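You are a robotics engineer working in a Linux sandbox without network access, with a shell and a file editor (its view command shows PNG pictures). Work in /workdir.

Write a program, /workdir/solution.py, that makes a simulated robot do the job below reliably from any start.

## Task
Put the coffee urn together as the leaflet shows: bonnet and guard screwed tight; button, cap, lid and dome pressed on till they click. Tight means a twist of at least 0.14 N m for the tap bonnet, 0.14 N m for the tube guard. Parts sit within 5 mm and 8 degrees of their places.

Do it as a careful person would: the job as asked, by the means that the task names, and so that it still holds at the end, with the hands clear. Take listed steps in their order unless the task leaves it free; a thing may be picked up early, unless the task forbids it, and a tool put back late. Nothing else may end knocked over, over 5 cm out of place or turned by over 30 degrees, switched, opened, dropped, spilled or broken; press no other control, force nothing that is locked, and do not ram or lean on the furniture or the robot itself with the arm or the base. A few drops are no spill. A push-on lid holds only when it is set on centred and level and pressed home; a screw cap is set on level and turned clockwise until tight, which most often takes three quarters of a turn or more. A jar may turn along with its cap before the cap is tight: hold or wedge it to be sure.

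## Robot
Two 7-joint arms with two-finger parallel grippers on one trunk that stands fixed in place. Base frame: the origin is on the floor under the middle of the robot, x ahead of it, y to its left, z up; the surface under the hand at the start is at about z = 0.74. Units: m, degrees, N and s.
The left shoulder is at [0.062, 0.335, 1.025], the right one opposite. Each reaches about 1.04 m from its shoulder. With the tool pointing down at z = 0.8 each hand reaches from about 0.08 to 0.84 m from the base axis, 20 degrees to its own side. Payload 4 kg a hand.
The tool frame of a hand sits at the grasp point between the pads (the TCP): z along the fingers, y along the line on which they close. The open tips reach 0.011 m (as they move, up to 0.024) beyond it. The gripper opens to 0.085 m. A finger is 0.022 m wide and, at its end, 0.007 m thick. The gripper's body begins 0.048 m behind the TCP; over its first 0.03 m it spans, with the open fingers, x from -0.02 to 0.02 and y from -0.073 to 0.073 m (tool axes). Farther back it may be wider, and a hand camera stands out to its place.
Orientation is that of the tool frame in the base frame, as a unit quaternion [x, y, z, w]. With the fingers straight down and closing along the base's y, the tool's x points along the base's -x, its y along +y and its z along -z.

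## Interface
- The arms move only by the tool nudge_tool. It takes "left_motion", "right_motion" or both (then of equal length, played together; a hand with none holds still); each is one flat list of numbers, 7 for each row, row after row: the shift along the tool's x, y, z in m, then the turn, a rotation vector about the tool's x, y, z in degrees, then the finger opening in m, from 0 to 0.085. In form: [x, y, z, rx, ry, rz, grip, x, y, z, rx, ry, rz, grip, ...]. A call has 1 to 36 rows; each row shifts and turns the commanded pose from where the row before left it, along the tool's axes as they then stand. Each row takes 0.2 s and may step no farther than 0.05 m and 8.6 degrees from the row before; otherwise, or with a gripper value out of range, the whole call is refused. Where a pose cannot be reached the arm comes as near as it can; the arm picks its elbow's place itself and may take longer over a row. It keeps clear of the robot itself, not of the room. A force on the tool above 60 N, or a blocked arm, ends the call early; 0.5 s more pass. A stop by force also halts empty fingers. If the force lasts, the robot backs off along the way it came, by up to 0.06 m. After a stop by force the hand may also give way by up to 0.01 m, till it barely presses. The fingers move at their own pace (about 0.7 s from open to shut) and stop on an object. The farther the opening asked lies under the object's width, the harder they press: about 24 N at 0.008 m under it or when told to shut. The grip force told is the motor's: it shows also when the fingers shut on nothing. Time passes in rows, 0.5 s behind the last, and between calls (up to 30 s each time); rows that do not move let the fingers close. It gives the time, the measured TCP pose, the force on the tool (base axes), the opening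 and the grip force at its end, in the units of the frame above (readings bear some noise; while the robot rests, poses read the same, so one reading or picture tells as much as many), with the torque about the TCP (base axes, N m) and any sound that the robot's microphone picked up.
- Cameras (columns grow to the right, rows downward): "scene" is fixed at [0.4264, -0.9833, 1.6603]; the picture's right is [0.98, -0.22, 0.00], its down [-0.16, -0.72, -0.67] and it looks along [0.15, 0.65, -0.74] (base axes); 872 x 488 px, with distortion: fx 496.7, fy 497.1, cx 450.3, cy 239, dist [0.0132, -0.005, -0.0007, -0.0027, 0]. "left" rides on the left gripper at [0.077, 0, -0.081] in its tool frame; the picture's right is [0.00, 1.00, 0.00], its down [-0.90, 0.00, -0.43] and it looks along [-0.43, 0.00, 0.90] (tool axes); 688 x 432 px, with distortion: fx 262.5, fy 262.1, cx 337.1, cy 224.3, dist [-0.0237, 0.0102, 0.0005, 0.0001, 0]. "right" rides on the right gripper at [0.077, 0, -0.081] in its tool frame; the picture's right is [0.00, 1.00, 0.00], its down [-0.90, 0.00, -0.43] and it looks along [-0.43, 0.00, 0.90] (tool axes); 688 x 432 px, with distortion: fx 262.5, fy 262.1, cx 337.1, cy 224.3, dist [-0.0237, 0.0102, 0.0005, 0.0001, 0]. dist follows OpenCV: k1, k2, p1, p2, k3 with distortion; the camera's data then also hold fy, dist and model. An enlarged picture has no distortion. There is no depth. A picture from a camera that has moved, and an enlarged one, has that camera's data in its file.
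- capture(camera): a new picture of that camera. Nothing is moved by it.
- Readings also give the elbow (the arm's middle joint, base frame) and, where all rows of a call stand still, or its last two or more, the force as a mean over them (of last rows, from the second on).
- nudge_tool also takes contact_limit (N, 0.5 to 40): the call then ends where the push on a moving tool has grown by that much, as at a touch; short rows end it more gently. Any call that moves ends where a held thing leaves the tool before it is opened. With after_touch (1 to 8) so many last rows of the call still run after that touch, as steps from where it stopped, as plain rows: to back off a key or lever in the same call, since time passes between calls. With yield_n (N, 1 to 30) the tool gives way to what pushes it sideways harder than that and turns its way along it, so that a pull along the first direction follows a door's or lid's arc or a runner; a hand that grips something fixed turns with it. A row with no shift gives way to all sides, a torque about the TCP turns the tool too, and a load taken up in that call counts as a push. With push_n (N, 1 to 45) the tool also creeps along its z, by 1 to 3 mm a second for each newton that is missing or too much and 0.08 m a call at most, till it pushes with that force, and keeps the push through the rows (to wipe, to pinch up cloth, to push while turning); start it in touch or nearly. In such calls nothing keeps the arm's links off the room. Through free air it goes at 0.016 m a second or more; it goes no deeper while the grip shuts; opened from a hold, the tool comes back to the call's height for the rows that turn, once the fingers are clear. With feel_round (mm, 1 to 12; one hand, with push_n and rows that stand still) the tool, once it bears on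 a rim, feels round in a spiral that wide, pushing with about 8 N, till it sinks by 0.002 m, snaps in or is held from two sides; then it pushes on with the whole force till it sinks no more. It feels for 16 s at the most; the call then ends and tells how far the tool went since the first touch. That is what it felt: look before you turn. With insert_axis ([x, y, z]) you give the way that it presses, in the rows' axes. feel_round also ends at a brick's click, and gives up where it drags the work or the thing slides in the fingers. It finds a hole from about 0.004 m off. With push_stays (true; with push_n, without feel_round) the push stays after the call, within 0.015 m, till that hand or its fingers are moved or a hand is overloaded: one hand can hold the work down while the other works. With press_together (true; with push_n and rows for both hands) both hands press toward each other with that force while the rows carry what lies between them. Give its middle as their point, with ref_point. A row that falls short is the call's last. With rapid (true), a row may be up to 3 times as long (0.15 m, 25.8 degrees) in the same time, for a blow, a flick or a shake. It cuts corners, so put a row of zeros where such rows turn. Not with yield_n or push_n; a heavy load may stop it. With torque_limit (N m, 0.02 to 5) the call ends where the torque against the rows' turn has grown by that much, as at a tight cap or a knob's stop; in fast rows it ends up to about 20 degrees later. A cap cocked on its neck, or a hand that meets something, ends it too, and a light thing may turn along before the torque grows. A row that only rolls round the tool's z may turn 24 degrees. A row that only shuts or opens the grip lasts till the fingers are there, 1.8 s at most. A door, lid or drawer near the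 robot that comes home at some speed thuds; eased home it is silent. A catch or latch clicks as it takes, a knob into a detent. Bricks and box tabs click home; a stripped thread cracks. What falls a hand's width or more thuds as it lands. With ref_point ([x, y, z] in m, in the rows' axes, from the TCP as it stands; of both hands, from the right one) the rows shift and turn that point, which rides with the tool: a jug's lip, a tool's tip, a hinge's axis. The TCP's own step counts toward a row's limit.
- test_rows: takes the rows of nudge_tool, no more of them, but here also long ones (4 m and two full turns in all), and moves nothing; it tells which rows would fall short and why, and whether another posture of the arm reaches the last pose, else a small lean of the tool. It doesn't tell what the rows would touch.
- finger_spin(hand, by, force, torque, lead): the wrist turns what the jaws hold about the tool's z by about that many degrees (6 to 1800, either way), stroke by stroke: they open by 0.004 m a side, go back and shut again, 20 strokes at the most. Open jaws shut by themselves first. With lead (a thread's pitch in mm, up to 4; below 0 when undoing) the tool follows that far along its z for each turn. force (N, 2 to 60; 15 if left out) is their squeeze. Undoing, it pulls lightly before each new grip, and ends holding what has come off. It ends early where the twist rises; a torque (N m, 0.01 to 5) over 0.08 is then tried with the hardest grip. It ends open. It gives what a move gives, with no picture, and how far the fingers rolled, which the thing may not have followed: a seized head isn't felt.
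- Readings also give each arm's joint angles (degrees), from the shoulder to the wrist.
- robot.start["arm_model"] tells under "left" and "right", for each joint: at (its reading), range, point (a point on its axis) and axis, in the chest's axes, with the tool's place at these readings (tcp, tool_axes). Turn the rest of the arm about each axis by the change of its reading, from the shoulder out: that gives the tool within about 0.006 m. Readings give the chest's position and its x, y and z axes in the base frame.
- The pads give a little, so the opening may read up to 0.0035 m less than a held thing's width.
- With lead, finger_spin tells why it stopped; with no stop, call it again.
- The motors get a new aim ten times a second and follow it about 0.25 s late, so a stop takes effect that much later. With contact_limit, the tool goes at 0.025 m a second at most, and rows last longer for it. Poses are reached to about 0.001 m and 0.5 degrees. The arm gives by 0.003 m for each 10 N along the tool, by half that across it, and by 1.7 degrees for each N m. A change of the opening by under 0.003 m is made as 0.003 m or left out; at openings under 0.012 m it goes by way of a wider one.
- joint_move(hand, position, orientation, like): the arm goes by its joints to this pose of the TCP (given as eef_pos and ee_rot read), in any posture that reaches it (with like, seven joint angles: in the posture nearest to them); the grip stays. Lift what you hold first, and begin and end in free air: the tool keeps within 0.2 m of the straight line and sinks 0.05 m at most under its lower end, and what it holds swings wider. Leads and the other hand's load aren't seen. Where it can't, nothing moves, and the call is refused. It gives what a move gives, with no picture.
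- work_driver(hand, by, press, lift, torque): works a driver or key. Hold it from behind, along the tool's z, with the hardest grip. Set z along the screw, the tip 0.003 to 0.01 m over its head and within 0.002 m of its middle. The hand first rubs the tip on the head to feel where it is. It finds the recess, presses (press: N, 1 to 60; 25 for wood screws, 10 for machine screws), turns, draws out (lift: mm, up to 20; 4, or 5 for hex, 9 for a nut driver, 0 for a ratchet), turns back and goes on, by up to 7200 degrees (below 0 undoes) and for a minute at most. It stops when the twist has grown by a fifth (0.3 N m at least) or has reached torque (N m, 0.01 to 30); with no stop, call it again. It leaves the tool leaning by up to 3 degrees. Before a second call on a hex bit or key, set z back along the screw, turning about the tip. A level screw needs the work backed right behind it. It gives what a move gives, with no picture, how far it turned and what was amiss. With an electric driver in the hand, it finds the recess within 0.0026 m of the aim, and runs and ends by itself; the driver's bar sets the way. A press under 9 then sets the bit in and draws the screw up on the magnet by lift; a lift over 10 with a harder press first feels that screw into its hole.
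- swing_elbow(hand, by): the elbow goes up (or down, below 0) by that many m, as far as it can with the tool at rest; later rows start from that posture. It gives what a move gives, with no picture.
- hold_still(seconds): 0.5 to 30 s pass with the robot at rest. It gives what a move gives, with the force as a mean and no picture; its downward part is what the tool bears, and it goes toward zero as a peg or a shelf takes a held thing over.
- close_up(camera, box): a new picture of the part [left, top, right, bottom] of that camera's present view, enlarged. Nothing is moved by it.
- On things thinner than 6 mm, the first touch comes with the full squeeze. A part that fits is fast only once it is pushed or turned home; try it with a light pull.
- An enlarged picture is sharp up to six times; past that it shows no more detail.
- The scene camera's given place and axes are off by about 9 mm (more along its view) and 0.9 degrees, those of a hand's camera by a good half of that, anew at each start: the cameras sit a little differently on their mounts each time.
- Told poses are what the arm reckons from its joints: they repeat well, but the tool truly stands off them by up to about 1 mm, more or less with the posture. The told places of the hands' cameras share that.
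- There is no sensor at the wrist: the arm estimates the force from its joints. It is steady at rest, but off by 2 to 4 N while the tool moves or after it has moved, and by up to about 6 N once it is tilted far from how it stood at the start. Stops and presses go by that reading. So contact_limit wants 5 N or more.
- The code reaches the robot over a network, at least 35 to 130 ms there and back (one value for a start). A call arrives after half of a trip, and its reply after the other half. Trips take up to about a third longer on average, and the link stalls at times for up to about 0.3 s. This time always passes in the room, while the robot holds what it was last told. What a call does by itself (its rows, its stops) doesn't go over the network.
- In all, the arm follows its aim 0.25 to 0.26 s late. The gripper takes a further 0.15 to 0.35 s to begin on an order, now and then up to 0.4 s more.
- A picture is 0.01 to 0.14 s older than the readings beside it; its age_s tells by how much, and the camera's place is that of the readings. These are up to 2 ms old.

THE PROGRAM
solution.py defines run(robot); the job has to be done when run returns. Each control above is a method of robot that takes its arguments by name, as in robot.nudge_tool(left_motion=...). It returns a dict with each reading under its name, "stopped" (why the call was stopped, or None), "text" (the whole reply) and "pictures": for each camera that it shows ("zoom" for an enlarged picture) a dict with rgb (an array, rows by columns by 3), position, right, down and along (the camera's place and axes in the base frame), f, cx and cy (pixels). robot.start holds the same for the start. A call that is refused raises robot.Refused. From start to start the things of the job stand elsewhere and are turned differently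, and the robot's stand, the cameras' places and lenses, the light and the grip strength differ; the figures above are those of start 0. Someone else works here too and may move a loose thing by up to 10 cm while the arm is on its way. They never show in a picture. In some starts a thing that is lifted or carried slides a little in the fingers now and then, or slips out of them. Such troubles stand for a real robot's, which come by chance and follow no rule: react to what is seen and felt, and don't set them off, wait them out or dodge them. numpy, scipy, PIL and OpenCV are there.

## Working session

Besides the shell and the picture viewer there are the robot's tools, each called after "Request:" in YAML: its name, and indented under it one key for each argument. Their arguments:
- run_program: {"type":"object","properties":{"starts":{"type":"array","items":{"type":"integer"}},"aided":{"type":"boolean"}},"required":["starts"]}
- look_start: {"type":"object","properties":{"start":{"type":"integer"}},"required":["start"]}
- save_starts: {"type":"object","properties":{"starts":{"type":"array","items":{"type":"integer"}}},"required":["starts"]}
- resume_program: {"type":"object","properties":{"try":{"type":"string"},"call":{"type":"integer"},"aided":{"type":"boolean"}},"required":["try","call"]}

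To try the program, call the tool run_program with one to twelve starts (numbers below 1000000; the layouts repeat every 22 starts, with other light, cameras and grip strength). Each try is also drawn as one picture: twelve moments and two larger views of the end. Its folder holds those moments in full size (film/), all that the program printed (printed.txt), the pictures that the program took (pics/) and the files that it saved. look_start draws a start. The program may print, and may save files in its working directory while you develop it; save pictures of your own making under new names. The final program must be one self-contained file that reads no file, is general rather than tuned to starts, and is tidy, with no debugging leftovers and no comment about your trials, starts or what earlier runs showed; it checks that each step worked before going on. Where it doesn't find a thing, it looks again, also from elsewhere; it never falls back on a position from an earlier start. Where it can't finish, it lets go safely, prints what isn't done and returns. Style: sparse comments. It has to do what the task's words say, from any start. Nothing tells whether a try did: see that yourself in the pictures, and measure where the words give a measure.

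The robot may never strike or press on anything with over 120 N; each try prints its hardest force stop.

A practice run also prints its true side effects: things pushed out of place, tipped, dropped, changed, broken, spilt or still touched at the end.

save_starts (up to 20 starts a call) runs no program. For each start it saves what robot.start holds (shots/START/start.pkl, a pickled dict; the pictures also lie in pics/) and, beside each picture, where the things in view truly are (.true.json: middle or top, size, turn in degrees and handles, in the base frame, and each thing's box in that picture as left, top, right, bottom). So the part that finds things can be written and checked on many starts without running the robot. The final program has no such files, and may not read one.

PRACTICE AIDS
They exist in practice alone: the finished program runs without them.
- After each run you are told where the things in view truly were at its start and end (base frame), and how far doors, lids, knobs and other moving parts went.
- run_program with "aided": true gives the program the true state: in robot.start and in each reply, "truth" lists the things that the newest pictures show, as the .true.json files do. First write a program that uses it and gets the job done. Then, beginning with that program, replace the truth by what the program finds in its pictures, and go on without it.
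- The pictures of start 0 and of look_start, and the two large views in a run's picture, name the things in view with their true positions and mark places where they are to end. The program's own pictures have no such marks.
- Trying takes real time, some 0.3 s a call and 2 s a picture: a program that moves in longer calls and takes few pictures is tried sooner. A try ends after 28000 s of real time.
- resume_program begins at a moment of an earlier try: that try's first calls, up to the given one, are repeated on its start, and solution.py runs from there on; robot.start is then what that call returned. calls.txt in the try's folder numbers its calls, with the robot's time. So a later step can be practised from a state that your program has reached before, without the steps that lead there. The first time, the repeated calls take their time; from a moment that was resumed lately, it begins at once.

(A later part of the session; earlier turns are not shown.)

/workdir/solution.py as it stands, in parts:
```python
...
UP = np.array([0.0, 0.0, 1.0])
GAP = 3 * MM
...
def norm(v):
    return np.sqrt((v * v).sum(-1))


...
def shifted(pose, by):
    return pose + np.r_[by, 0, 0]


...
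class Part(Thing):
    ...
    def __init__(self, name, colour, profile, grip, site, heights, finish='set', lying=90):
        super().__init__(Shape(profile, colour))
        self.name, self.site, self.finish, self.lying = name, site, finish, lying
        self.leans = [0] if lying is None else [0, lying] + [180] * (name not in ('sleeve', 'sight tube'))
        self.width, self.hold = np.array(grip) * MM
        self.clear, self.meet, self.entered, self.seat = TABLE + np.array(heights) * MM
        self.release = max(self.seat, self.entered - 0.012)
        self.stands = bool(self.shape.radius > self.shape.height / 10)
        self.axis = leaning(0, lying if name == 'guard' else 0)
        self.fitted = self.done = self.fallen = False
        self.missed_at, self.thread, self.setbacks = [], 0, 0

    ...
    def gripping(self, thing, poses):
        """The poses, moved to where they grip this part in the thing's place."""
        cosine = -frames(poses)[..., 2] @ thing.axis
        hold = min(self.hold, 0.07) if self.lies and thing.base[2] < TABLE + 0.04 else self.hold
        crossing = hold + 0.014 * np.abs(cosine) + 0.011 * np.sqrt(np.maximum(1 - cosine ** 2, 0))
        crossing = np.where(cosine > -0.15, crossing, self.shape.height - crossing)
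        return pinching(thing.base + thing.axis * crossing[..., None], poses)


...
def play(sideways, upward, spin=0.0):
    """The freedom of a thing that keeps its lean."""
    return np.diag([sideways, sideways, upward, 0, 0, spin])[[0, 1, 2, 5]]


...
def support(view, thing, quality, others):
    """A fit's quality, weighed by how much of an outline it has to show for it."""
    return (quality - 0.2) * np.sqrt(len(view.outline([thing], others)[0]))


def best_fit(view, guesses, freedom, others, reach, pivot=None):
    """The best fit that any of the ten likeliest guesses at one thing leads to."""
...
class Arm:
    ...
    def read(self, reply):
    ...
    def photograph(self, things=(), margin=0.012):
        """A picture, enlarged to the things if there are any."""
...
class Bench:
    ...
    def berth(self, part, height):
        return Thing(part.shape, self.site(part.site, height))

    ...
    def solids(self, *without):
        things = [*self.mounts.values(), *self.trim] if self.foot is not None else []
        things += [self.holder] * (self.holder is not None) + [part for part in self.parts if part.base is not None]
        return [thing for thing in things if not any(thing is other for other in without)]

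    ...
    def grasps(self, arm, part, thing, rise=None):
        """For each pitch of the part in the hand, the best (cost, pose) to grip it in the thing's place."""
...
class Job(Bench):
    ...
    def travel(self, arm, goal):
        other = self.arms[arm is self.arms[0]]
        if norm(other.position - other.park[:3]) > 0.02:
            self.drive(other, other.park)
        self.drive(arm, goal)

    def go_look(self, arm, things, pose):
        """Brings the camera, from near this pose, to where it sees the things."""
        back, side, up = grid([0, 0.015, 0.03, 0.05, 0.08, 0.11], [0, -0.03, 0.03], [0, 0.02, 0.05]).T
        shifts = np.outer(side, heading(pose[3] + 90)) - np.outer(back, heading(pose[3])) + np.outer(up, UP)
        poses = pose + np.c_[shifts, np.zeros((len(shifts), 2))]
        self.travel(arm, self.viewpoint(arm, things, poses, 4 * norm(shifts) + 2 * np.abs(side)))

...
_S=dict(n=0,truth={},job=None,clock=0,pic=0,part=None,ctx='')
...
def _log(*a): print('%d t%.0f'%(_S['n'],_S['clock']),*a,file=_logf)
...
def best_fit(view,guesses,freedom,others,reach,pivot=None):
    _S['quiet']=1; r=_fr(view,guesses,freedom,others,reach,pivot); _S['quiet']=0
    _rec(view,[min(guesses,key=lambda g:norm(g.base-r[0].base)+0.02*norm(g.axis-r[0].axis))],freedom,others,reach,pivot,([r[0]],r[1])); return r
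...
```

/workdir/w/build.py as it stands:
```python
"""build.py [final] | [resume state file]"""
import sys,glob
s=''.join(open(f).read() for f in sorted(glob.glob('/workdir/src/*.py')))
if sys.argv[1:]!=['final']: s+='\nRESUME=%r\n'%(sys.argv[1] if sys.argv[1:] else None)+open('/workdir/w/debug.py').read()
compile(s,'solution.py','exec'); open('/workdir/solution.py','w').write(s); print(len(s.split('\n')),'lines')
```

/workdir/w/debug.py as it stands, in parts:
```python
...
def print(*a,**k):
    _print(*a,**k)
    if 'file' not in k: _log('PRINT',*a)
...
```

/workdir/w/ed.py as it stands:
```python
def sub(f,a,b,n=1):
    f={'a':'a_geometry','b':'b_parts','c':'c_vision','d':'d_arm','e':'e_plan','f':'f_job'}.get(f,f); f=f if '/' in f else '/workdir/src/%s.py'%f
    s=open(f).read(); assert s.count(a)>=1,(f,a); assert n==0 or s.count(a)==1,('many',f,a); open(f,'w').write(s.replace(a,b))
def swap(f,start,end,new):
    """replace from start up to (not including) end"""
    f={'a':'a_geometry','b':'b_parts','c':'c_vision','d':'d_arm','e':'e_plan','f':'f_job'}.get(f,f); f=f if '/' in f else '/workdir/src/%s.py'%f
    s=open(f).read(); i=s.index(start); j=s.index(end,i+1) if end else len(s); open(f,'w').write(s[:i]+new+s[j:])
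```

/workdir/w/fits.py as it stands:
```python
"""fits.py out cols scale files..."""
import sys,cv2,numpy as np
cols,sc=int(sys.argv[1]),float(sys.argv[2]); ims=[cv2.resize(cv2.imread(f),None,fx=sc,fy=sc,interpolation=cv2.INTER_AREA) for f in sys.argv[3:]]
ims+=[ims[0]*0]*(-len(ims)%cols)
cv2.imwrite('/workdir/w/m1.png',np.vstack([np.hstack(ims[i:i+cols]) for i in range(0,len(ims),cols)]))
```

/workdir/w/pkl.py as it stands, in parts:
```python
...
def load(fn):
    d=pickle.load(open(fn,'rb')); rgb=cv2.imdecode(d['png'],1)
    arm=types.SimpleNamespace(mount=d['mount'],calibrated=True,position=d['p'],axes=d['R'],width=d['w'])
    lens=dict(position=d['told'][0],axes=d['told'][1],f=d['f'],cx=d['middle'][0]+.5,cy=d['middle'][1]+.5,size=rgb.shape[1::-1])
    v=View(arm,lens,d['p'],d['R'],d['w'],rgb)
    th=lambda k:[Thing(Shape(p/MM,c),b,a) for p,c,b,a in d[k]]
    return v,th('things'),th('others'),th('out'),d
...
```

```bash
cd /workdir && python3 w/fits.py 2 0.9 runs/032_start63/fits/009_plunger_locate.jpg runs/032_start63/fits/012_plunger_locate.jpg runs/032_start63/fits/006_plunger_locate.jpg runs/032_start63/fits/018_plunger_locate.jpg && python3 - <<'EOF'
import pickle
for n in ('009','012'):
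    d=pickle.load(open('/workdir/runs/032_start63/fits/%s_plunger_locate.pkl'%n,'rb')); print(d['out'][0][2:],d['truth']['tap plunger'],d['p'])
EOF
```

```text
(array([0.49878801, 0.0316493 , 0.74846219]), array([ 9.14485066e-01, -4.04619653e-01,  6.12323400e-17])) {'name': 'tap plunger', 'centre': [0.52, 0.02, 0.748], 'size': [0.016, 0.016, 0.05], 'yaw': 66.0, 'tilt': 90, 'foot_top_z': [0.738, 0.757]} [0.5035 0.029  0.8081]
(array([0.49929295, 0.03272978, 0.74856581]), array([ 9.15526746e-01, -4.02257103e-01,  6.12323400e-17])) {'name': 'tap plunger', 'centre': [0.521, 0.021, 0.748], 'size': [0.016, 0.016, 0.05], 'yaw': 66.0, 'tilt': 90, 'foot_top_z': [0.738, 0.757]} [0.5036 0.0296 0.8074]
```

View /workdir/w/m1.png

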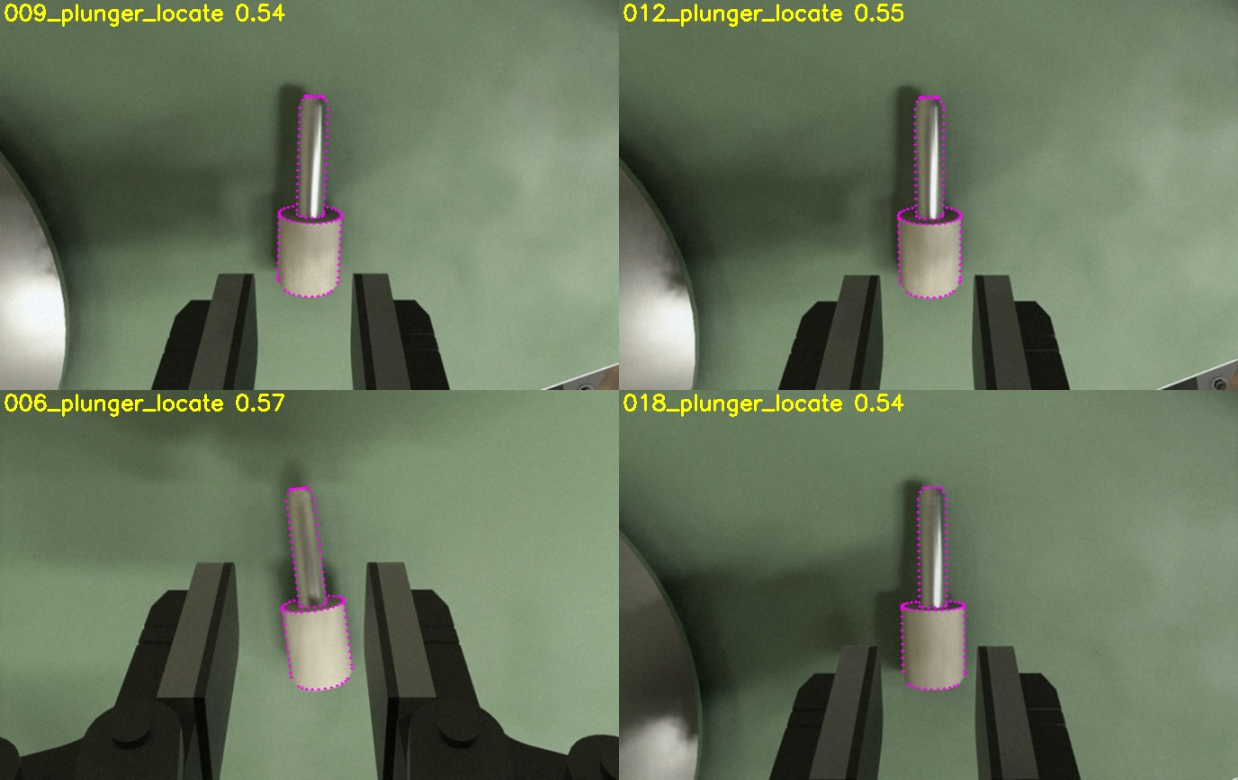

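```bash
cd /workdir && awk '/FORCE drop lid/{f=1} f{print}' runs/032_start56/log.txt | grep -v "^[0-9]* t[0-9]*     \. " | head -24 | cut -c1-150;  echo; awk '/FORCE drop lid/{f=1} f{print}' runs/032_start56/log.txt | head -16 | cut -c1-200; echo; awk '/FORCE drop basket/{f=1} f{print}' runs/032_start62/log.txt | grep -v "^[0-9]* t[0-9]*     \. " | head -16 | cut -c1-150; grep -h "fit fits/.*inspect" runs/02[4-7]*/log.txt | sed 's/.*fits\/[0-9]*_\([a-z]*\)_inspect q\([0-9.]*\).*/\1 \2/' | sort | awk '{a[$1]=a[$1]" "$2} END{for(k in a){n=split(a[k],v," "); print k,n,v[1],v[2],v[3],"med",v[int(n/2)],v[n]}}'
```

```text
521 t840 PRINT FORCE drop lid
586 t913 PRINT Trying again: the right hand falls short of its place.
587 t914 > insert right lid 
589 t917 PRINT Trying again: the lid slipped out of the fingers.
589 t917 > search lid
629 t971 PRINT Trying again: the lid is not to be seen.
629 t971 > search lid
669 t1026 PRINT Trying again: the lid is not to be seen.
669 t1026 > search lid
710 t1085 PRINT Trying again: the lid is not to be seen.
710 t1085 > search lid
750 t1145 PRINT Trying again: the lid is not to be seen.
750 t1145 > search lid
790 t1201 PRINT Trying again: the lid is not to be seen.
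790 t1201 > search lid
835 t1268 PRINT Trying again: the lid is not to be seen.
835 t1268 > search lid
875 t1324 PRINT Trying again: the lid is not to be seen.
875 t1324 > search lid
916 t1383 PRINT Trying again: the lid is not to be seen.
916 t1383 > search lid
955 t1438 PRINT Trying again: the lid is not to be seen.
955 t1438 > search lid
997 t1502 PRINT Trying again: the lid is not to be seen.

521 t840 PRINT FORCE drop lid
522 t842     . r  1  [ 706.6 -127.8  261.2] [17.6  9.7] F [-0.5  1.   1.5] Tz0.27 T7+0.33 w33.9 b208.6  
523 t844     . r  1  [ 706.5 -127.7  261.2] [17.6  9.7] F [-0.6  1.1  1.6] Tz0.26 T7+0.32 w29.3 b208.6  
524 t845     . r  9 c6 [ 706.5 -127.7  261.2] [17.6  9.7] F [-0.9  0.9  2.3] Tz0.25 T7+0.30 w29.3 b208.6  stopped in row 5 (right hand): the force on the tool changed by as much as was asked; the comm
525 t846     . r  1  [ 706.6 -127.7  263.6] [17.6  9.7] F [-1.4  0.6 -1.7] Tz0.21 T7+0.23 w29.3 b211.0  
526 t847     . r  2  [ 706.1 -128.3  264.6] [17.6  9.7] F [-0.6  0.4  0.1] Tz0.17 T7+0.17 w29.3 b212.0  
527 t848     . r  2  [ 706.3 -128.   263.9] [17.6  9.7] F [-0.6  0.4 -1. ] Tz0.15 T7+0.17 w29.3 b211.3  
528 t849     . r  2  [ 706.2 -127.9  264.1] [17.6  9.7] F [-0.8  0.  -0.3] Tz0.35 T7+0.37 w29.3 b211.5  
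529 t850     . r  1 c6 [ 706.5 -128.   261.3] [17.6  9.8] F [-0.8  0.9  1.1] Tz0.24 T7+0.30 w29.3 b208.7  
530 t851     . r  2  [ 706.5 -127.7  261.5] [17.6  9.7] F [-1.3  1.6 -0.3] Tz0.13 T7+0.20 w29.3 b208.9  
531 t852     . r  2  [ 706.4 -127.8  261.4] [17.7  9.8] F [0.8 0.6 2.2] Tz0.31 T7+0.34 w29.3 b208.8  
532 t854     . r  2  [ 706.  -127.7  262.1] [17.7  9.8] F [0.3 1.6 2.1] Tz0.18 T7+0.25 w29.3 b209.5  
533 t855     . r  10 c6 [ 706.4 -127.8  261.4] [17.6  9.7] F [0.2 0.8 3.2] Tz0.26 T7+0.32 w28.7 b208.8  stopped in row 5 (right hand): the force on the tool changed by as much as was asked; the comman
534 t856     . r  1  [ 705.3 -127.8  263.6] [17.6  9.8] F [ 0.8  0.8 -0.6] Tz0.16 T7+0.22 w28.7 b211.0  
535 t857     . r  2  [ 706.2 -128.1  264.2] [17.6  9.7] F [-1.2  0.9  0.5] Tz0.14 T7+0.18 w28.7 b211.6  
536 t858     . r  2  [ 706.2 -127.2  263.2] [17.6  9.6] F [-1.  -0.3  0.9] Tz0.22 T7+0.25 w28.7 b210.6  

726 t1025 PRINT FORCE drop basket
730 t1030 PRINT Trying again: the basket slipped out of the fingers.
731 t1031 > search basket
731 t1031 > inspect right basket  
733 t1032   fit fits/088_basket_inspect q0.52 shift [-0.7  0.4  1.6] turn 0.0
736 t1036   fit fits/089_basket_inspect q0.55 shift [-0.1  0.3  1.5] turn 0.0
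740 t1042   fit fits/090_basket_inspect q0.52 shift [-0.7  0.4  1.3] turn 0.0
740 t1042 < inspect None cpu3.1
779 t1091 PRINT Trying again: the basket is not to be seen.
779 t1091 > search basket
779 t1091 > inspect right basket  
781 t1094   fit fits/091_basket_inspect q0.46 shift [0.5 0.2 0.9] turn 0.0
784 t1098   fit fits/092_basket_inspect q0.52 shift [-0.1  0.8  1.1] turn 0.0
788 t1104   fit fits/093_basket_inspect q0.00 shift [0. 0. 0.] turn 0.0
788 t1104 < inspect None cpu2.4
832 t1160 PRINT Trying again: the basket is not to be seen.
guard 60 0.54 0.57 0.59 med 0.66 0.78
cap 30 0.67 0.71 0.78 med 0.82 0.85
basket 29 0.54 0.56 0.60 med 0.64 0.70
lid 29 0.59 0.59 0.62 med 0.67 0.74
spreader 29 0.64 0.72 0.72 med 0.76 0.82
tube 31 0.58 0.63 0.63 med 0.72 0.81
plunger 32 0.55 0.61 0.62 med 0.73 0.81
dome 28 0.73 0.74 0.77 med 0.80 0.84
button 31 0.78 0.81 0.81 med 0.83 0.86
stem 29 0.50 0.54 0.54 med 0.65 0.73
sleeve 29 0.58 0.64 0.65 med 0.73 0.82
bonnet 62 0.56 0.58 0.58 med 0.65 0.76
```

```bash
cd /workdir && awk '/FORCE drop sight/{f=1} f{print}' runs/032_start61/log.txt | cut -c1-180 | head -100; sed -n '/^586 /,/^590 /p' runs/032_start56/log.txt | cut -c1-260
```

```text
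321 t502 PRINT FORCE drop sight tube
322 t503     . r  1  [ 769.6 -182.2  200.8] [-10.2  19.7] F [-0.2  0.6 -0.5] Tz0.07 T7+0.07 w13.4 b111.8  
323 t505     . r  1  [ 769.6 -182.2  200.8] [-10.2  19.7] F [-0.1  0.5 -0.6] Tz0.08 T7+0.09 w9.9 b111.8  
324 t507     . r  13 c6 [ 769.6 -182.5  200.7] [-10.2  20. ] F [-0.8  0.6 -0.4] Tz0.13 T7+0.16 w9.9 b111.7  stopped in row 6 (right hand): the force on the tool changed by as much 
325 t507     . r  1  [ 768.8 -182.5  202.9] [-10.2  20. ] F [-0.3  0.6 -2. ] Tz0.13 T7+0.19 w9.9 b113.9  
326 t508     . r  2  [ 769.1 -182.7  203.1] [-10.2  20. ] F [-1.   1.2 -1. ] Tz-0.05 T7+0.05 w9.9 b114.1  
327 t509     . r  2  [ 769.2 -182.7  204.7] [-10.2  20. ] F [ 0.1  1.9 -2. ] Tz0.02 T7+0.14 w9.9 b115.7  
328 t510     . r  2  [ 768.6 -182.6  203.5] [-10.2  20. ] F [ 0.7  1.4 -1.5] Tz0.03 T7+0.07 w9.9 b114.5  
329 t511     . r  1 c6 [ 768.8 -182.5  200.7] [-10.2  20.1] F [ 0.7  1.3 -0.6] Tz0.14 T7+0.19 w9.9 b111.8  
330 t512     . r  2  [ 768.4 -182.4  201.1] [-10.2  20. ] F [-0.3  1.2 -1.7] Tz0.16 T7+0.20 w9.9 b112.1  
331 t514     . r  13 c6 [ 769.3 -182.2  200.7] [-10.2  20.4] F [-0.6  0.7 -1.2] Tz0.15 T7+0.18 w9.9 b111.8  stopped in row 6 (right hand): the force on the tool changed by as much 
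332 t515     . r  1  [ 768.9 -182.1  203.2] [-10.3  19.7] F [-1.4  0.6 -2.2] Tz0.17 T7+0.21 w9.9 b114.2  
333 t516     . r  2  [ 769.4 -182.3  202.9] [-10.3  19.6] F [-0.8  0.5 -2. ] Tz0.18 T7+0.17 w9.9 b113.9  
334 t517     . r  2  [ 769.7 -182.7  203.6] [-10.3  19.6] F [-0.3  0.8 -2.1] Tz0.07 T7+0.11 w9.9 b114.6  
335 t518     . r  2  [ 769.7 -182.6  204. ] [-10.2  19.7] F [-0.4  0.9 -1.5] Tz0.07 T7+0.06 w9.9 b115.0  
336 t518     . r  2  [ 769.8 -181.6  203.7] [-10.2  19.5] F [-0.7  0.6 -0.8] Tz0.03 T7+0.02 w9.9 b114.7  
337 t520     . r  2  [ 770.2 -182.3  204.6] [-10.3  19.7] F [-0.1  0.2 -1.6] Tz0.00 T7+0.02 w9.9 b115.6  
338 t520     . r  1 c6 [ 770.6 -182.3  200.7] [-10.2  19.7] F [ 0.2  0.2 -0.5] Tz-0.01 T7-0.01 w9.9 b111.7  
339 t521     . r  2  [ 770.2 -182.2  201.2] [-10.2  19.5] F [ 0.7  0.8 -1.1] Tz0.17 T7+0.26 w9.9 b112.2  
340 t523     . r  13 c6 [ 771.1 -182.2  200.7] [-10.3  19.9] F [ 0.2  1.3 -0.9] Tz0.06 T7+0.16 w9.9 b111.7  stopped in row 6 (right hand): the force on the tool changed by as much 
341 t524     . r  1  [ 770.  -181.9  203.4] [-10.3  19.9] F [ 0.8  1.2 -2.5] Tz0.01 T7+0.08 w9.9 b114.4  
342 t525     . r  2  [ 769.1 -181.5  204.1] [-10.3  20. ] F [ 0.   0.8 -2.4] Tz-0.18 T7-0.12 w9.9 b115.1  
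343 t526     . r  2  [ 767.9 -182.3  202.8] [-10.3  19.9] F [ 0.7  1.  -2.3] Tz0.04 T7+0.07 w9.9 b113.8  
344 t527     . r  2  [ 767.8 -182.2  202.9] [-10.3  19.9] F [-1.  1. -2.] Tz0.19 T7+0.21 w9.9 b113.9  
345 t528     . r  2  [ 768.  -181.7  203.6] [-10.3  19.9] F [-0.6  2.  -1.7] Tz0.08 T7+0.16 w9.9 b114.6  
346 t529     . r  1 c6 [ 767.6 -181.9  200.7] [-10.3  19.9] F [-0.6  2.  -2. ] Tz-0.05 T7+0.04 w9.9 b111.7  
347 t530     . r  2  [ 768.7 -181.7  201.2] [-10.3  19.9] F [-0.5  2.5 -2. ] Tz0.04 T7+0.18 w9.9 b112.2  
348 t530     . r  2  [ 767.6 -182.5  200.8] [-10.3  19.9] F [-0.6  1.8 -1.7] Tz-0.04 T7+0.01 w9.9 b111.8  
349 t532     . r  2  [ 768.2 -181.8  200.9] [-10.3  19.9] F [-0.2  1.3 -1.4] Tz-0.06 T7-0.06 w9.9 b111.9  
350 t533     . r  13 c6 [ 769.  -181.6  200.7] [-10.3  19.9] F [-0.4  1.3 -0.2] Tz0.05 T7+0.04 w9.9 b111.7  stopped in row 5 (right hand): the force on the tool changed by as much 
351 t534     . r  1  [ 768.2 -182.1  203.1] [-10.3  19.9] F [-0.6  0.8 -1.9] Tz0.00 T7+0.05 w9.9 b114.1  
352 t535     . r  2  [ 769.4 -181.5  203.2] [-10.3  19.9] F [-0.5  1.5 -1.7] Tz-0.10 T7+0.03 w9.9 b114.2  
353 t536     . r  1 c6 [ 769.7 -181.4  200.7] [-10.3  19.9] F [-0.5  1.5  0. ] Tz-0.01 T7+0.08 w9.9 b111.7  
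354 t537     . r  2  [ 769.3 -181.4  200.8] [-10.3  19.9] F [-0.2  2.2 -1.4] Tz-0.05 T7+0.03 w9.9 b111.8  
355 t539     . r  13 c6 [ 770.  -181.5  200.9] [-10.3  20.3] F [ 0.8  2.1 -0.4] Tz0.15 T7+0.26 w9.9 b112.0  stopped in row 6 (right hand): the force on the tool changed by as much 
356 t539     . r  1  [ 769.3 -181.6  202.6] [-10.2  19.8] F [ 0.4  1.  -1.7] Tz0.08 T7+0.13 w9.9 b113.6  
357 t540     . r  2  [ 768.8 -182.6  203.9] [-10.2  19.9] F [ 0.3  1.5 -1.2] Tz-0.01 T7+0.04 w9.9 b114.9  
358 t541     . r  2  [ 768.5 -182.9  203.6] [-10.2  19.8] F [-0.4  2.4 -1.9] Tz-0.08 T7+0.01 w9.9 b114.6  
359 t542     . r  1 c6 [ 768.7 -183.3  200.6] [-10.2  19.9] F [-0.4  1.3  0.2] Tz0.04 T7+0.11 w9.9 b111.6  
360 t543     . r  2  [ 768.2 -183.1  200.6] [-10.2  19.9] F [-0.9  1.8 -1.4] Tz-0.08 T7+0.02 w9.9 b111.6  
361 t545     . r  13 c6 [ 768.9 -182.6  200.5] [-10.2  19.8] F [-0.6  1.4 -0.2] Tz0.10 T7+0.16 w9.9 b111.5  stopped in row 7 (right hand): the force on the tool changed by as much 
362 t546     . r  1  [ 768.2 -183.3  202.5] [-10.2  19.8] F [-0.5  1.7 -2.7] Tz0.09 T7+0.11 w9.9 b113.5  
363 t547     . r  2  [ 768.  -182.2  202.3] [-10.3  19.9] F [-0.4  0.8 -2.3] Tz-0.02 T7+0.00 w9.9 b113.3  
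364 t548     . r  2  [ 769.5 -181.3  203.9] [-10.2  19.8] F [-0.6  1.  -2.1] Tz-0.18 T7-0.15 w9.9 b114.9  
365 t549     . r  2  [ 768.7 -182.2  203.9] [-10.2  19.8] F [-0.8  1.2 -1.8] Tz-0.18 T7-0.12 w9.9 b114.9  
366 t550     . r  2  [ 768.8 -181.2  203.2] [-10.2  19.8] F [-1.   1.  -2.2] Tz0.06 T7+0.10 w9.9 b114.2  
367 t551     . r  2  [ 768.8 -181.2  203.5] [-10.2  19.8] F [-0.3  2.1 -1.9] Tz0.17 T7+0.32 w9.9 b114.5  
368 t552     . r  1 c6 [ 768.8 -181.3  200.6] [-10.2  19.9] F [ 0.   1.1 -1.1] Tz0.31 T7+0.40 w9.9 b111.6  
369 t553     . r  2  [ 768.6 -181.5  201.1] [-10.2  19.8] F [-0.5  1.3 -1.7] Tz0.22 T7+0.32 w9.9 b112.1  
370 t554     . r  13 c6 [ 769.1 -181.2  200.6] [-10.3  19.9] F [-0.5  1.  -0.6] Tz0.07 T7+0.17 w9.9 b111.6  stopped in row 6 (right hand): the force on the tool changed by as much 
371 t555     . r  1  [ 768.7 -181.5  203.5] [-10.2  19.9] F [-0.2  0.8 -1.9] Tz0.13 T7+0.16 w9.9 b114.5  
372 t556     . r  2  [ 769.3 -182.7  203. ] [-10.2  19.9] F [ 0.   1.5 -2.6] Tz0.10 T7+0.11 w9.9 b114.0  
373 t558     . r  2  [ 768.9 -182.8  204.1] [-10.1  19.8] F [ 0.4  1.7 -1.8] Tz0.05 T7+0.09 w9.9 b115.1  
374 t558     . r  2  [ 769.  -182.9  203.1] [-10.2  19.8] F [-0.4  1.3 -1.9] Tz-0.01 T7+0.07 w9.9 b114.1  
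375 t559     . r  1 c6 [ 769.3 -182.8  200.5] [-10.2  19.8] F [-0.3  1.9 -0.4] Tz0.03 T7+0.12 w9.9 b111.5  
376 t560     . r  2  [ 769.7 -182.9  200.5] [-10.3  19.8] F [-0.8  1.7 -1.7] Tz-0.01 T7+0.06 w9.9 b111.5  
377 t561     . r  2  [ 769.5 -182.8  200.5] [-10.2  19.7] F [-0.5  1.2 -1.2] Tz0.03 T7+0.06 w9.9 b111.5  
378 t563     . r  13 c6 [ 769.4 -183.1  200.5] [-10.1  20.1] F [-0.7  1.3 -1.4] Tz0.08 T7+0.08 w9.9 b111.5  stopped in row 6 (right hand): the force on the tool changed by as much 
379 t564     . r  1  [ 768.8 -183.2  202.6] [-10.1  20.1] F [-0.6  1.9 -2.2] Tz0.04 T7+0.05 w9.9 b113.6  
380 t565     . r  2  [ 769.3 -182.9  212.8] [-10.1  20.1] F [-0.1  0.7 -2. ] Tz-0.08 T7+0.03 w9.9 b123.8  
381 t566     . r  1  [ 753.8 -179.1  212. ] [-10.1  20. ] F [-0.2  1.  -1.1] Tz0.00 T7-0.02 w9.9 b123.0  
381 t566 > measure_load right
382 t566   fit fits/032_tube_measure_load q0.32 shift [ 2.2 -0.8  0.1] turn 2.5
382 t566   fit fits/033_tube_measure_load q0.65 shift [ 1.9 -1.1 -0.3] turn 3.2
382 t566 < measure_load err [ 2.4 -0.2  9.4] tilt 5.6/7 cpu1.5
382 t566 > sight right socket
383 t566   fit fits/034_tube_sight q0.67 shift [-0.1 -0.1  0.6] turn 0.0
383 t566 < sight urn err [-0.5  2.3] -0.9 cpu0.1
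384 t568     . r  2  [ 766.8 -181.9  218.7] [-2.7 14.3] F [-0.1  0.7 -1.9] Tz0.00 T7+0.01 w9.9 b122.7  
385 t569     . r  2  [ 767.2 -182.6  207.3] [-2.7 14.4] F [-0.3  0.8 -1.2] Tz0.07 T7+0.10 w9.9 b111.4  
386 t570     . r  2  [ 767.4 -181.9  206.8] [-2.7 14.4] F [-0.4  0.3 -1.8] Tz0.02 T7+0.05 w9.9 b110.9  
387 t573     . r  13 c6 [ 768.1 -181.8  200.6] [-2.7 14.3] F [-1.6  1.3 -0.6] Tz0.04 T7+0.07 w9.9 b104.6  stopped in row 11 (right hand): the force on the tool changed by as much a
388 t574     . r  1  [ 767.  -182.2  203.9] [-2.7 14.4] F [-1.6  0.9 -2.7] Tz-0.15 T7-0.11 w9.9 b108.0  
389 t575     . r  2  [ 767.  -182.1  203.7] [-2.7 14.4] F [-1.1  0.6 -1.6] Tz0.00 T7+0.01 w9.9 b107.8  
390 t577     . r  10 c6 [ 767.1 -182.   200.7] [-2.7 14.4] F [-0.4  0.6 -0.6] Tz0.06 T7+0.06 w9.9 b104.8  stopped in row 7 (right hand): the force on the tool changed by as much as
391 t578     . r  1  [ 767.3 -181.9  204.3] [-2.7 14.4] F [-0.1  0.6 -1.3] Tz-0.01 T7-0.01 w9.9 b108.4  
392 t578     . r  2  [ 768.5 -181.8  203.3] [-2.7 14.4] F [ 0.3  0.4 -1.9] Tz0.05 T7+0.05 w9.9 b107.4  
393 t581     . r  10 c6 [ 768.6 -182.   200.9] [-2.8 14.6] F [-0.2  1.2 -0.8] Tz0.05 T7+0.04 w9.9 b105.0  stopped in row 8 (right hand): the force on the tool changed by as much as
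394 t582     . r  1  [ 768.7 -182.2  202.8] [-2.6 14.2] F [ 0.2  1.2 -2.6] Tz0.10 T7+0.12 w9.9 b106.8  
395 t583     . r  2  [ 765.5 -181.9  204.3] [-2.7 14.4] F [ 0.4  0.2 -1.3] Tz0.15 T7+0.17 w9.9 b108.4  
396 t584     . r  2  [ 765.7 -181.8  202.9] [-2.6 14.2] F [ 0.5  0.4 -1.6] Tz0.05 T7+0.06 w9.9 b106.9  
397 t585     . r  2  [ 766.5 -182.4  204.4] [-2.6 14.2] F [ 0.   0.7 -2.4] Tz0.23 T7+0.24 w9.9 b108.4  
398 t586     . r  2  [ 766.4 -182.2  204.5] [-2.6 14.2] F [ 0.3  1.3 -2.8] Tz0.12 T7+0.18 w9.9 b108.5  
399 t587     . r  2  [ 766.2 -182.2  204. ] [-2.6 14.2] F [ 0.5  1.  -2. ] Tz0.09 T7+0.12 w9.9 b108.0  
400 t589     . r  10 c6 [ 766.7 -182.2  200.7] [-2.6 14.2] F [-0.3  0.4 -1.4] Tz0.15 T7+0.19 w9.9 b104.7  stopped in row 7 (right hand): the force on the tool changed by as much as
401 t589     . r  1  [ 766.4 -183.   203.2] [-2.6 14.2] F [ 0.1  0.6 -2.3] Tz0.09 T7+0.15 w9.9 b107.2  
402 t590     . r  2  [ 768.1 -181.9  202.9] [-2.6 14.2] F [-0.5  0.4 -2.2] Tz0.16 T7+0.17 w9.9 b106.9  
403 t591     . r  2  [ 767.8 -181.7  204. ] [-2.6 14.2] F [-0.5  0.8 -2.6] Tz0.02 T7+0.04 w9.9 b108.0  
404 t592     . r  2  [ 768.  -181.5  204.1] [-2.6 14.2] F [-1.2  0.8 -2.3] Tz-0.06 T7-0.02 w9.9 b108.1  
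405 t594     . r  10 c6 [ 767.9 -181.4  200.8] [-2.6 14.6] F [-0.8  0.9 -1.3] Tz0.01 T7+0.04 w9.9 b104.9  stopped in row 7 (right hand): the force on the tool changed by as much as
406 t595     . r  1  [ 768.  -181.2  204. ] [-2.6 14.7] F [-0.7  0.5 -2.6] Tz0.24 T7+0.26 w9.9 b108.1  
407 t597     . r  2  [ 766.9 -183.6  202.8] [-2.6 14.1] F [-0.4  1.3 -1.7] Tz0.20 T7+0.18 w9.9 b106.8  
408 t598     . r  2  [ 766.8 -184.   203.3] [-2.7 14.1] F [-0.3  1.4 -1.4] Tz0.01 T7+0.04 w9.9 b107.3  
409 t599     . r  2  [ 766.  -183.3  203.6] [-2.7 14.1] F [-0.2  1.2 -2. ] Tz0.13 T7+0.15 w9.9 b107.6  
410 t601     . r  2  [ 767.2 -182.8  204.7] [-2.7 14.1] F [-1.4  1.5 -1.3] Tz0.09 T7+0.12 w9.9 b108.7  
411 t602     . r  2  [ 767.2 -182.8  204.5] [-2.7 14.1] F [-1.   1.7 -1.3] Tz0.00 T7+0.06 w9.9 b108.5  
412 t604     . r  10 c6 [ 766.7 -182.9  200.7] [-2.6 14.2] F [-1.3  2.   0.7] Tz0.15 T7+0.19 w9.9 b104.7  stopped in row 7 (right hand): the force on the tool changed by as much as
413 t604     . r  1  [ 767.1 -183.1  204.3] [-2.8 14.4] F [-0.5  1.6 -0.9] Tz-0.01 T7+0.09 w9.9 b108.4  
414 t606     . r  2  [ 767.4 -181.   203.4] [-2.7 14.4] F [-0.5  0.  -1.5] Tz0.17 T7+0.21 w9.6 b107.5  
415 t606     . r  2  [ 766.5 -180.9  204. ] [-2.7 14.4] F [-0.8  0.4 -2. ] Tz0.06 T7+0.07 w9.6 b108.1  
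586 t913     . r  2  [ 706.1 -130.1  263.9] [17.9 10.5] F [-2.1  0.6 13.9] Tz0.20 T7+0.19 w25.5 b211.3  
586 t913 PRINT Trying again: the right hand falls short of its place.
587 t914     . r  2  [ 705.3 -130.5  264.8] [18.   9.8] F [-0.1 -0.2  2.8] Tz0.18 T7+0.20 w20.9 b212.2  
587 t914 > insert right lid 
588 t916     . r  2  [ 657.6 -142.9  271.5] [18.  10.1] F [-0.8  0.2 -1.2] Tz0.22 T7+0.24 w20.9 b218.9  
589 t917     . r  1  [ 657.8 -143.1  271.2] [18. 10.] F [ 0.   0.9 -0.8] Tz0.22 T7+0.25 w40.0   
589 t917 PRINT Trying again: the lid slipped out of the fingers.
589 t917 > search lid
590 t919     . r  6  [622.2 -95.7 256.7] [-17.2  17.4] F [-1.3  0.4  2.3] Tz0.12 T7+0.12 w40.0  q41,35,23 
```

```bash
cd /workdir && awk '/FORCE drop sight/{f=1} f{print}' runs/032_start61/log.txt | cut -c1-170 | tail -n +101 | grep -v "^[0-9]* t[0-9]*     \. [lr]  [12]  " | grep -v "plan\|> locate\|> sight\|> meas" | head -90
```

```text
416 t609     . r  10 c6 [ 766.6 -180.8  200.9] [-2.7 14.4] F [ 0.   0.9 -1.7] Tz0.11 T7+0.14 w9.6 b105.0  stopped in row 8 (right hand): the force on the tool changed by 
421 t614     . r  10 c6 [ 767.7 -183.4  200.8] [-2.7 14.4] F [-0.4  0.8 -1. ] Tz-0.15 T7-0.14 w9.6 b104.9  stopped in row 7 (right hand): the force on the tool changed by
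423 t616     . r  3  [ 767.3 -183.8  218.5] [-2.7 14.4] F [-0.1  1.3 -2.8] Tz-0.06 T7-0.02 w9.6 b122.6  
425 t617   fit fits/035_tube_measure_load q0.59 shift [-0.1  0.9 -0.4] turn 0.1
425 t617   fit fits/036_tube_measure_load q0.71 shift [-1.4  0.9  0.3] turn 2.2
425 t617 < measure_load err [1.  0.6 3.2] tilt 2.2/3 cpu0.7
426 t617   fit fits/037_tube_sight q0.67 shift [-0.   0.3  0.6] turn 0.0
426 t617 < sight urn err [-0.6  2.3] -0.8 cpu0.2
429 t623     . r  13 c6 [ 771.  -183.4  200.7] [ 4.7 12.2] F [ 1.   0.6 -1.2] Tz-0.03 T7-0.03 w9.6 b98.9  stopped in row 13 (right hand): the force on the tool changed by
429 t623 > let_go right
431 t626     . r  4  [ 770.4 -183.8  241.1] [ 4.7 12.2] F [-0.1  0.9 -2.7] Tz0.05 T7+0.11 w19.8   
431 t626 > inspect right sight tube 
433 t627   fit fits/038_tube_inspect q0.74 shift [-0.5 -0.5  0.8] turn 0.0
433 t627 < inspect err [0.1 0.1 1.3] tilt 0.0/0 cpu0.1
433 t627 < install STATE 433 cpu4.4
433 t627 > install guard
433 t627 > pick guard
434 t629     . r  3  [ 731.8 -281.9  248.3] [13.8 19.9] F [ 0.2  0.8 -3.1] Tz-0.02 T7+0.03 w33.9   
435 t631     . r  5  [ 633.  -434.8  165.6] [36.9 40. ] F [ 0.6  2.2 -1.6] Tz-0.02 T7-0.05 w33.9  q-55,44,-43 
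436 t634     . r swing  b0.058069956623053795 [ 633.2 -434.4  166. ] [36.9 39.9] F [ 0.1  2.1 -0.7] Tz-0.08 T7-0.04 w33.9  q-36,36,-11 right hand out of reach, approached
437 t636     . r  5  [ 535.4 -586.5   85.1] [59.8 59.6] F [ 1.6  2.2 -0.7] Tz-0.05 T7+0.12 w33.9  q-64,66,-19 
438 t638     . r swing  b0.036069039215316664 [ 535.3 -586.6   85. ] [59.9 59.8] F [ 1.2  2.2 -0.8] Tz-0.05 T7+0.28 w33.9  q-64,66,-18 right hand out of reach, approached
439 t638   fit fits/039_guard_locate q0.46 shift [-0.9  1.6 -0.4] turn 0.3
439 t638 < locate err [-1.3  0.1  0.4] tilt 91.6/92 cpu1.4
442 t644     . r  9 c6 [ 531.8 -583.8   24.1] [57.4 60.2] F [ 1.5  2.8 -1. ] Tz-0.09 T7+0.08 w33.9   
444 t646     . r  4  [ 531.4 -583.3   65.1] [57.4 60.2] F [ 1.5  1.  -2.1] Tz-0.02 T7-0.04 w22.1 b53.7  
444 t646 > set_down right  
445 t648     . r  5  [ 504.  -509.5  118.4] [42.6 32.3] F [ 0.7  1.5 -1.3] Tz0.11 T7+0.20 w22.1 b63.4 q-50,36,-12 
446 t650     . r  5  [ 476.5 -434.2  172.9] [27.7  4.9] F [ 0.   1.1 -3.4] Tz-0.03 T7-0.02 w22.1 b87.4 q3,23,27 
447 t652     . r  7  [ 499.3 -350.7  131.5] [ -2.  -31.4] F [ 1.1  1.3 -2.3] Tz-0.17 T7-0.23 w22.1 b35.7 q12,53,31 
448 t653     . r swing  b0.03908759280756556 [ 498.9 -350.5  131.4] [ -2.  -31.5] F [ 0.9  1.3 -2.9] Tz0.02 T7-0.19 w22.1 b35.6 q4,51,13 right hand out of reach, approach
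449 t653   fit fits/040_guard_measure_load q0.66 shift [-0.5  0.2 -0.2] turn 0.4
449 t653   fit fits/041_guard_measure_load q0.66 shift [-0.8  0.2 -0.4] turn 0.3
449 t653 < measure_load err [-0.7  1.1  0.4] tilt 0.4/1 cpu0.7
451 t656     . r  5 c6 [ 499.1 -350.7  102.2] [ -2.  -31.5] F [ 0.7  2.8 -1.5] Tz0.11 T7-0.23 w22.1 b6.2  
452 t659     . r  11 c6 [ 499.3 -350.8   96.4] [ -2.  -31.5] F [ 0.7  2.9 -1.3] Tz0.32 T7-0.00 w22.1 b0.4  stopped in row 8 (right hand): the force on the tool changed by
453 t660 > let_go right
455 t662     . r  4  [ 499.8 -350.9  137.5] [ -2.  -31.4] F [ 1.3  1.3 -1.9] Tz0.02 T7-0.02 w33.3   
455 t662 > pick guard
456 t664     . r  7  [ 492.1 -351.8  136.7] [35.7 -5.8] F [ 0.6  1.2 -1.7] Tz0.08 T7+0.07 w33.3  q2,30,4 
457 t667     . r  7  [ 483.1 -352.8  135. ] [72.7 19.8] F [ 1.7  1.  -2.6] Tz0.04 T7+0.02 w33.3  q-32,29,-21 
458 t667   fit fits/042_guard_locate q0.69 shift [-1.1 -0.4  0.2] turn 0.0
458 t667 < locate err [-1.4  0.1  0. ] tilt 0.0/0 cpu0.1
462 t673     . r  9 c6 [ 483.2 -354.2   97.2] [72.7 19.8] F [ 0.5  1.  -2.4] Tz-0.08 T7-0.02 w33.3   
465 t677     . r  4  [ 482.8 -354.1  135.2] [72.6 19.9] F [-0.4  0.7 -3.3] Tz-0.21 T7-0.10 w21.1 b40.3  
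465 t677 > insert right guard 
467 t682     . r  11  [ 731.7 -285.8  243.5] [35.6 12.1] F [ 1.   0.4 -1.1] Tz0.26 T7+0.26 w21.1 b149.1 q0,46,-1 
468 t683     . r  6  [ 754.3 -181.8  289.7] [-2.9 20.2] F [ 0.1  0.1 -1.9] Tz-0.01 T7-0.02 w21.1 b194.8 q19,44,11 
469 t683   fit fits/043_guard_measure_load q0.54 shift [-0.5  1.8 -0.2] turn 0.4
469 t683   fit fits/044_guard_measure_load q0.53 shift [-0.5  1.  -0.1] turn 0.4
469 t683 < measure_load err [-2.3  1.   0.7] tilt 1.8/1 cpu1.2
470 t683   fit fits/045_guard_sight q0.56 shift [-0.2 -0.5  0.6] turn 0.0
470 t683 < sight urn err [-0.7  2.4] -1.1 cpu0.2
474 t689 PRINT FORCE drop guard
475 t690    TRUTH moved sight tube [ 772. -183.  138.] -143.0 0 -> [ 785. -193.  142.] -144.0 24
477 t696     . r  19 c6 [ 770.3 -184.3  205.6] [-2.6 22. ] F [ 0.2  0.6 -2.2] Tz0.06 T7+0.12 w12.5 b110.7  
478 t697 PRINT Trying again: the guard slipped out of the fingers.
479 t701     . r  17  [ 770.2 -184.5  288.2] [-2.6 22. ] F [-0.1 -0.1 -3.2] Tz0.06 T7+0.05 w32.3  q18,45,11 
479 t701 > search guard
479 t701 > inspect right guard  
481 t702   fit fits/046_guard_inspect q0.08 shift [ 2.2 -4.1 -0.4] turn 0.0
482 t704     . r  4  [ 770.9 -184.3  303. ] [22.3 22.1] F [-0.2  0.9 -1.8] Tz-0.12 T7-0.09 w32.3   
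483 t705     . r  4  [ 770.9 -185.   313.3] [47.4 22.1] F [-0.6  0.3 -2.1] Tz0.09 T7+0.11 w32.3   
484 t705   fit fits/047_guard_inspect q0.13 shift [ 1.   0.3 -0.1] turn 0.0
485 t708     . r  5  [ 752.9 -177.5  313.1] [13.9 22.2] F [-0.4  0.2 -2.3] Tz0.18 T7+0.20 w32.3  q13,41,4 
486 t709     . r  5  [ 734.7 -169.8  313.7] [-19.4  21.9] F [-0.5  0.7 -1.7] Tz0.01 T7+0.07 w32.3  q26,42,19 
487 t711     . r  5  [ 716.  -163.   312.2] [-52.7  22.2] F [-0.4  0.3 -2.4] Tz0.18 T7+0.14 w32.3  q30,52,27 
488 t711   fit fits/048_guard_inspect q0.13 shift [ 1.1 -1.6  0. ] turn 0.0
488 t711 < inspect None cpu1.7
490 t715     . r  3  [678.6 -30.7 203.3] [-57.8  39.8] F [-0.4  0.8 -2.5] Tz0.15 T7-0.06 w32.3   
492 t717     . r  4  [682.2 -42.6 245.3] [-30.5  37.6] F [-1.  -0.1 -2.1] Tz0.21 T7+0.03 w32.3   
493 t719     . r  4  [ 701.2 -117.5  256. ] [-9.3 23.9] F [-0.4  2.1 -3. ] Tz0.04 T7+0.12 w32.3   
494 t721     . r  4  [ 721.3 -193.5  266. ] [12.4  9.8] F [ 0.4  1.6 -2.9] Tz0.04 T7+0.10 w32.3   
496 t723     . r  6  [ 743.7 -257.6  272. ] [50.  17.1] F [-0.8  1.2 -1.2] Tz-0.16 T7-0.07 w32.3  q-3,48,-10 
497 t724     . r  6  [ 748.3 -360.   203.3] [82.4 40.4] F [ 1.4  1.5 -0.5] Tz-0.06 T7-0.09 w32.3  q-24,68,-27 
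498 t726     . r swing  b0.03772661816783128 [ 748.6 -359.7  203.2] [82.2 40. ] F [1.4 1.7 0.1] Tz0.02 T7+0.02 w32.3  q-22,67,-20 right hand out of reach, approached as f
502 t734     . r  7  [ 590.  -390.   290.5] [40.9 20.2] F [-0.4  0.6 -0.6] Tz0.10 T7+0.12 w32.3  q-20,23,-5 
503 t736     . r  7  [ 430.6 -419.1  379.2] [-0.1  0.5] F [-0.5  0.7 -1.2] Tz-0.03 T7-0.03 w32.3  q-10,8,4 
504 t737     . l  6  [474.  213.1 349.5] [-39.5   0.1] F [-1.2 -0.1  0.4] Tz0.00 T7+0.00 w85.1  q35,16,27 
505 t739     . l  6  [517.9  95.8 320.4] [-79.    0.1] F [-0.2  0.4  0.3] Tz-0.03 T7-0.03 w85.1  q37,28,18 
507 t741     . l  5  [577.   42.4 331.1] [-51.6  14.1] F [-0.7 -0.5 -0.8] Tz-0.07 T7-0.07 w85.1  q37,30,21 
508 t742     . l  5  [635.1 -12.5 341.7] [-24.5  28.3] F [ 0.6  0.6 -0.7] Tz-0.16 T7-0.05 w85.1  q49,31,31 
510 t744     . l  6  [639.4 218.5 340.7] [ 5.6 28. ] F [-0.5 -0.6 -0.9] Tz-0.04 T7-0.05 w85.1  q45,23,44 
512 t746     . l  6  [579.9 226.2 329.9] [41.5 14.2] F [-0.2 -1.3 -0.6] Tz-0.02 T7-0.04 w85.1  q49,30,54 
513 t748     . l swing  b0.04317532349065199 [580.3 226.4 329.8] [41.7 14.1] F [-0.8 -0.8 -0.8] Tz-0.04 T7-0.00 w85.1  q35,26,29 left hand out of reach, approached as far
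514 t750     . l  6  [520.4 233.2 319.4] [78.1  0.2] F [-0.5 -0.5 -0.3] Tz-0.06 T7-0.06 w85.1  q33,24,34 
516 t752     . l  6  [475.4 281.7 349.8] [38.9  0.3] F [-0.3 -1.  -0.8] Tz-0.11 T7-0.11 w85.1  q26,14,27 
517 t753     . l  6  [431.1 331.1 380.3] [-0.1 -0. ] F [ 0.  -1.4  0.8] Tz-0.12 T7-0.12 w85.1  q19,7,23 
518 t756     . r  7  [ 459.1 -481.4  349.6] [-44.5  -0.1] F [ 0.1  1.1 -1.7] Tz0.10 T7+0.10 w32.3  q-11,15,12 
519 t758     . r  7  [ 486.6 -541.9  320. ] [-89.1  -0.4] F [ 0.5  0.8 -1.6] Tz-0.03 T7-0.03 w32.3  q-12,23,22 
```

```bash
cd /workdir && python3 - <<'EOF'
exec(open('/workdir/w/ed.py').read())
sub('b',"""        crossing = np.where(cosine > -0.15, crossing, self.shape.height - crossing)
""","""        if self.width > 0.009:  # a rod is only ever taken by its shaft
            crossing = np.where(cosine > -0.15, crossing, self.shape.height - crossing)
""")
sub('b',"""[180] * (name not in ('sleeve', 'sight tube'))""","""[180] * (finish != 'set')""")
EOF
cat > w/exp_site.py <<'EOF'

def _probe(j,p,tag):
    site=j.site(p.site); arm=min(j.arms,key=lambda a:norm(a.position-site)); _S['part']=p
    try:
        if tag=='empty':
            pose=j.grasps(arm,p,j.berth(p,p.release),p.clear+0.015-p.release)
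            if not pose: return
            pose=min(pose.values(),key=lambda o:o[0])[1]; j.travel(arm,shifted(pose,UP*(p.clear+0.02-p.release)))
        berths, pose = [j.berth(p, h) for h in np.arange(p.seat, p.meet + GAP, 0.004)], shifted(arm.pose, UP * 0.005)
        for twist in (0, 50, -50):
            with suppress(Setback):
                _S['ctx']=tag
                j.go_look(arm, berths[:1], pose + [0, 0, 0.02 * abs(twist) / 50, twist, 0])
                view = arm.photograph(berths, 0.015)
                seen, quality = best_fit(view, berths, play(0.002, 0.002), j.solids(p), 0.005)
                _log('SITE',tag,p.name.split()[-1],'%.2f %.1f %.1f %.1f'%(quality,support(view,seen,quality,j.solids(p)),1000*norm((seen.base - berths[0].base)[:2]),1000*(seen.base[2]-p.seat)))
    except Setback as e: _log('SITE fail',e)
_in=Job.install
def _i(j,p):
    _probe(j,p,'empty'); _in(j,p); _probe(j,p,'full')
Job.install=_i
EOF
python3 w/build.py && cat w/exp_site.py >> solution.py
```

```text
1819 lines
```

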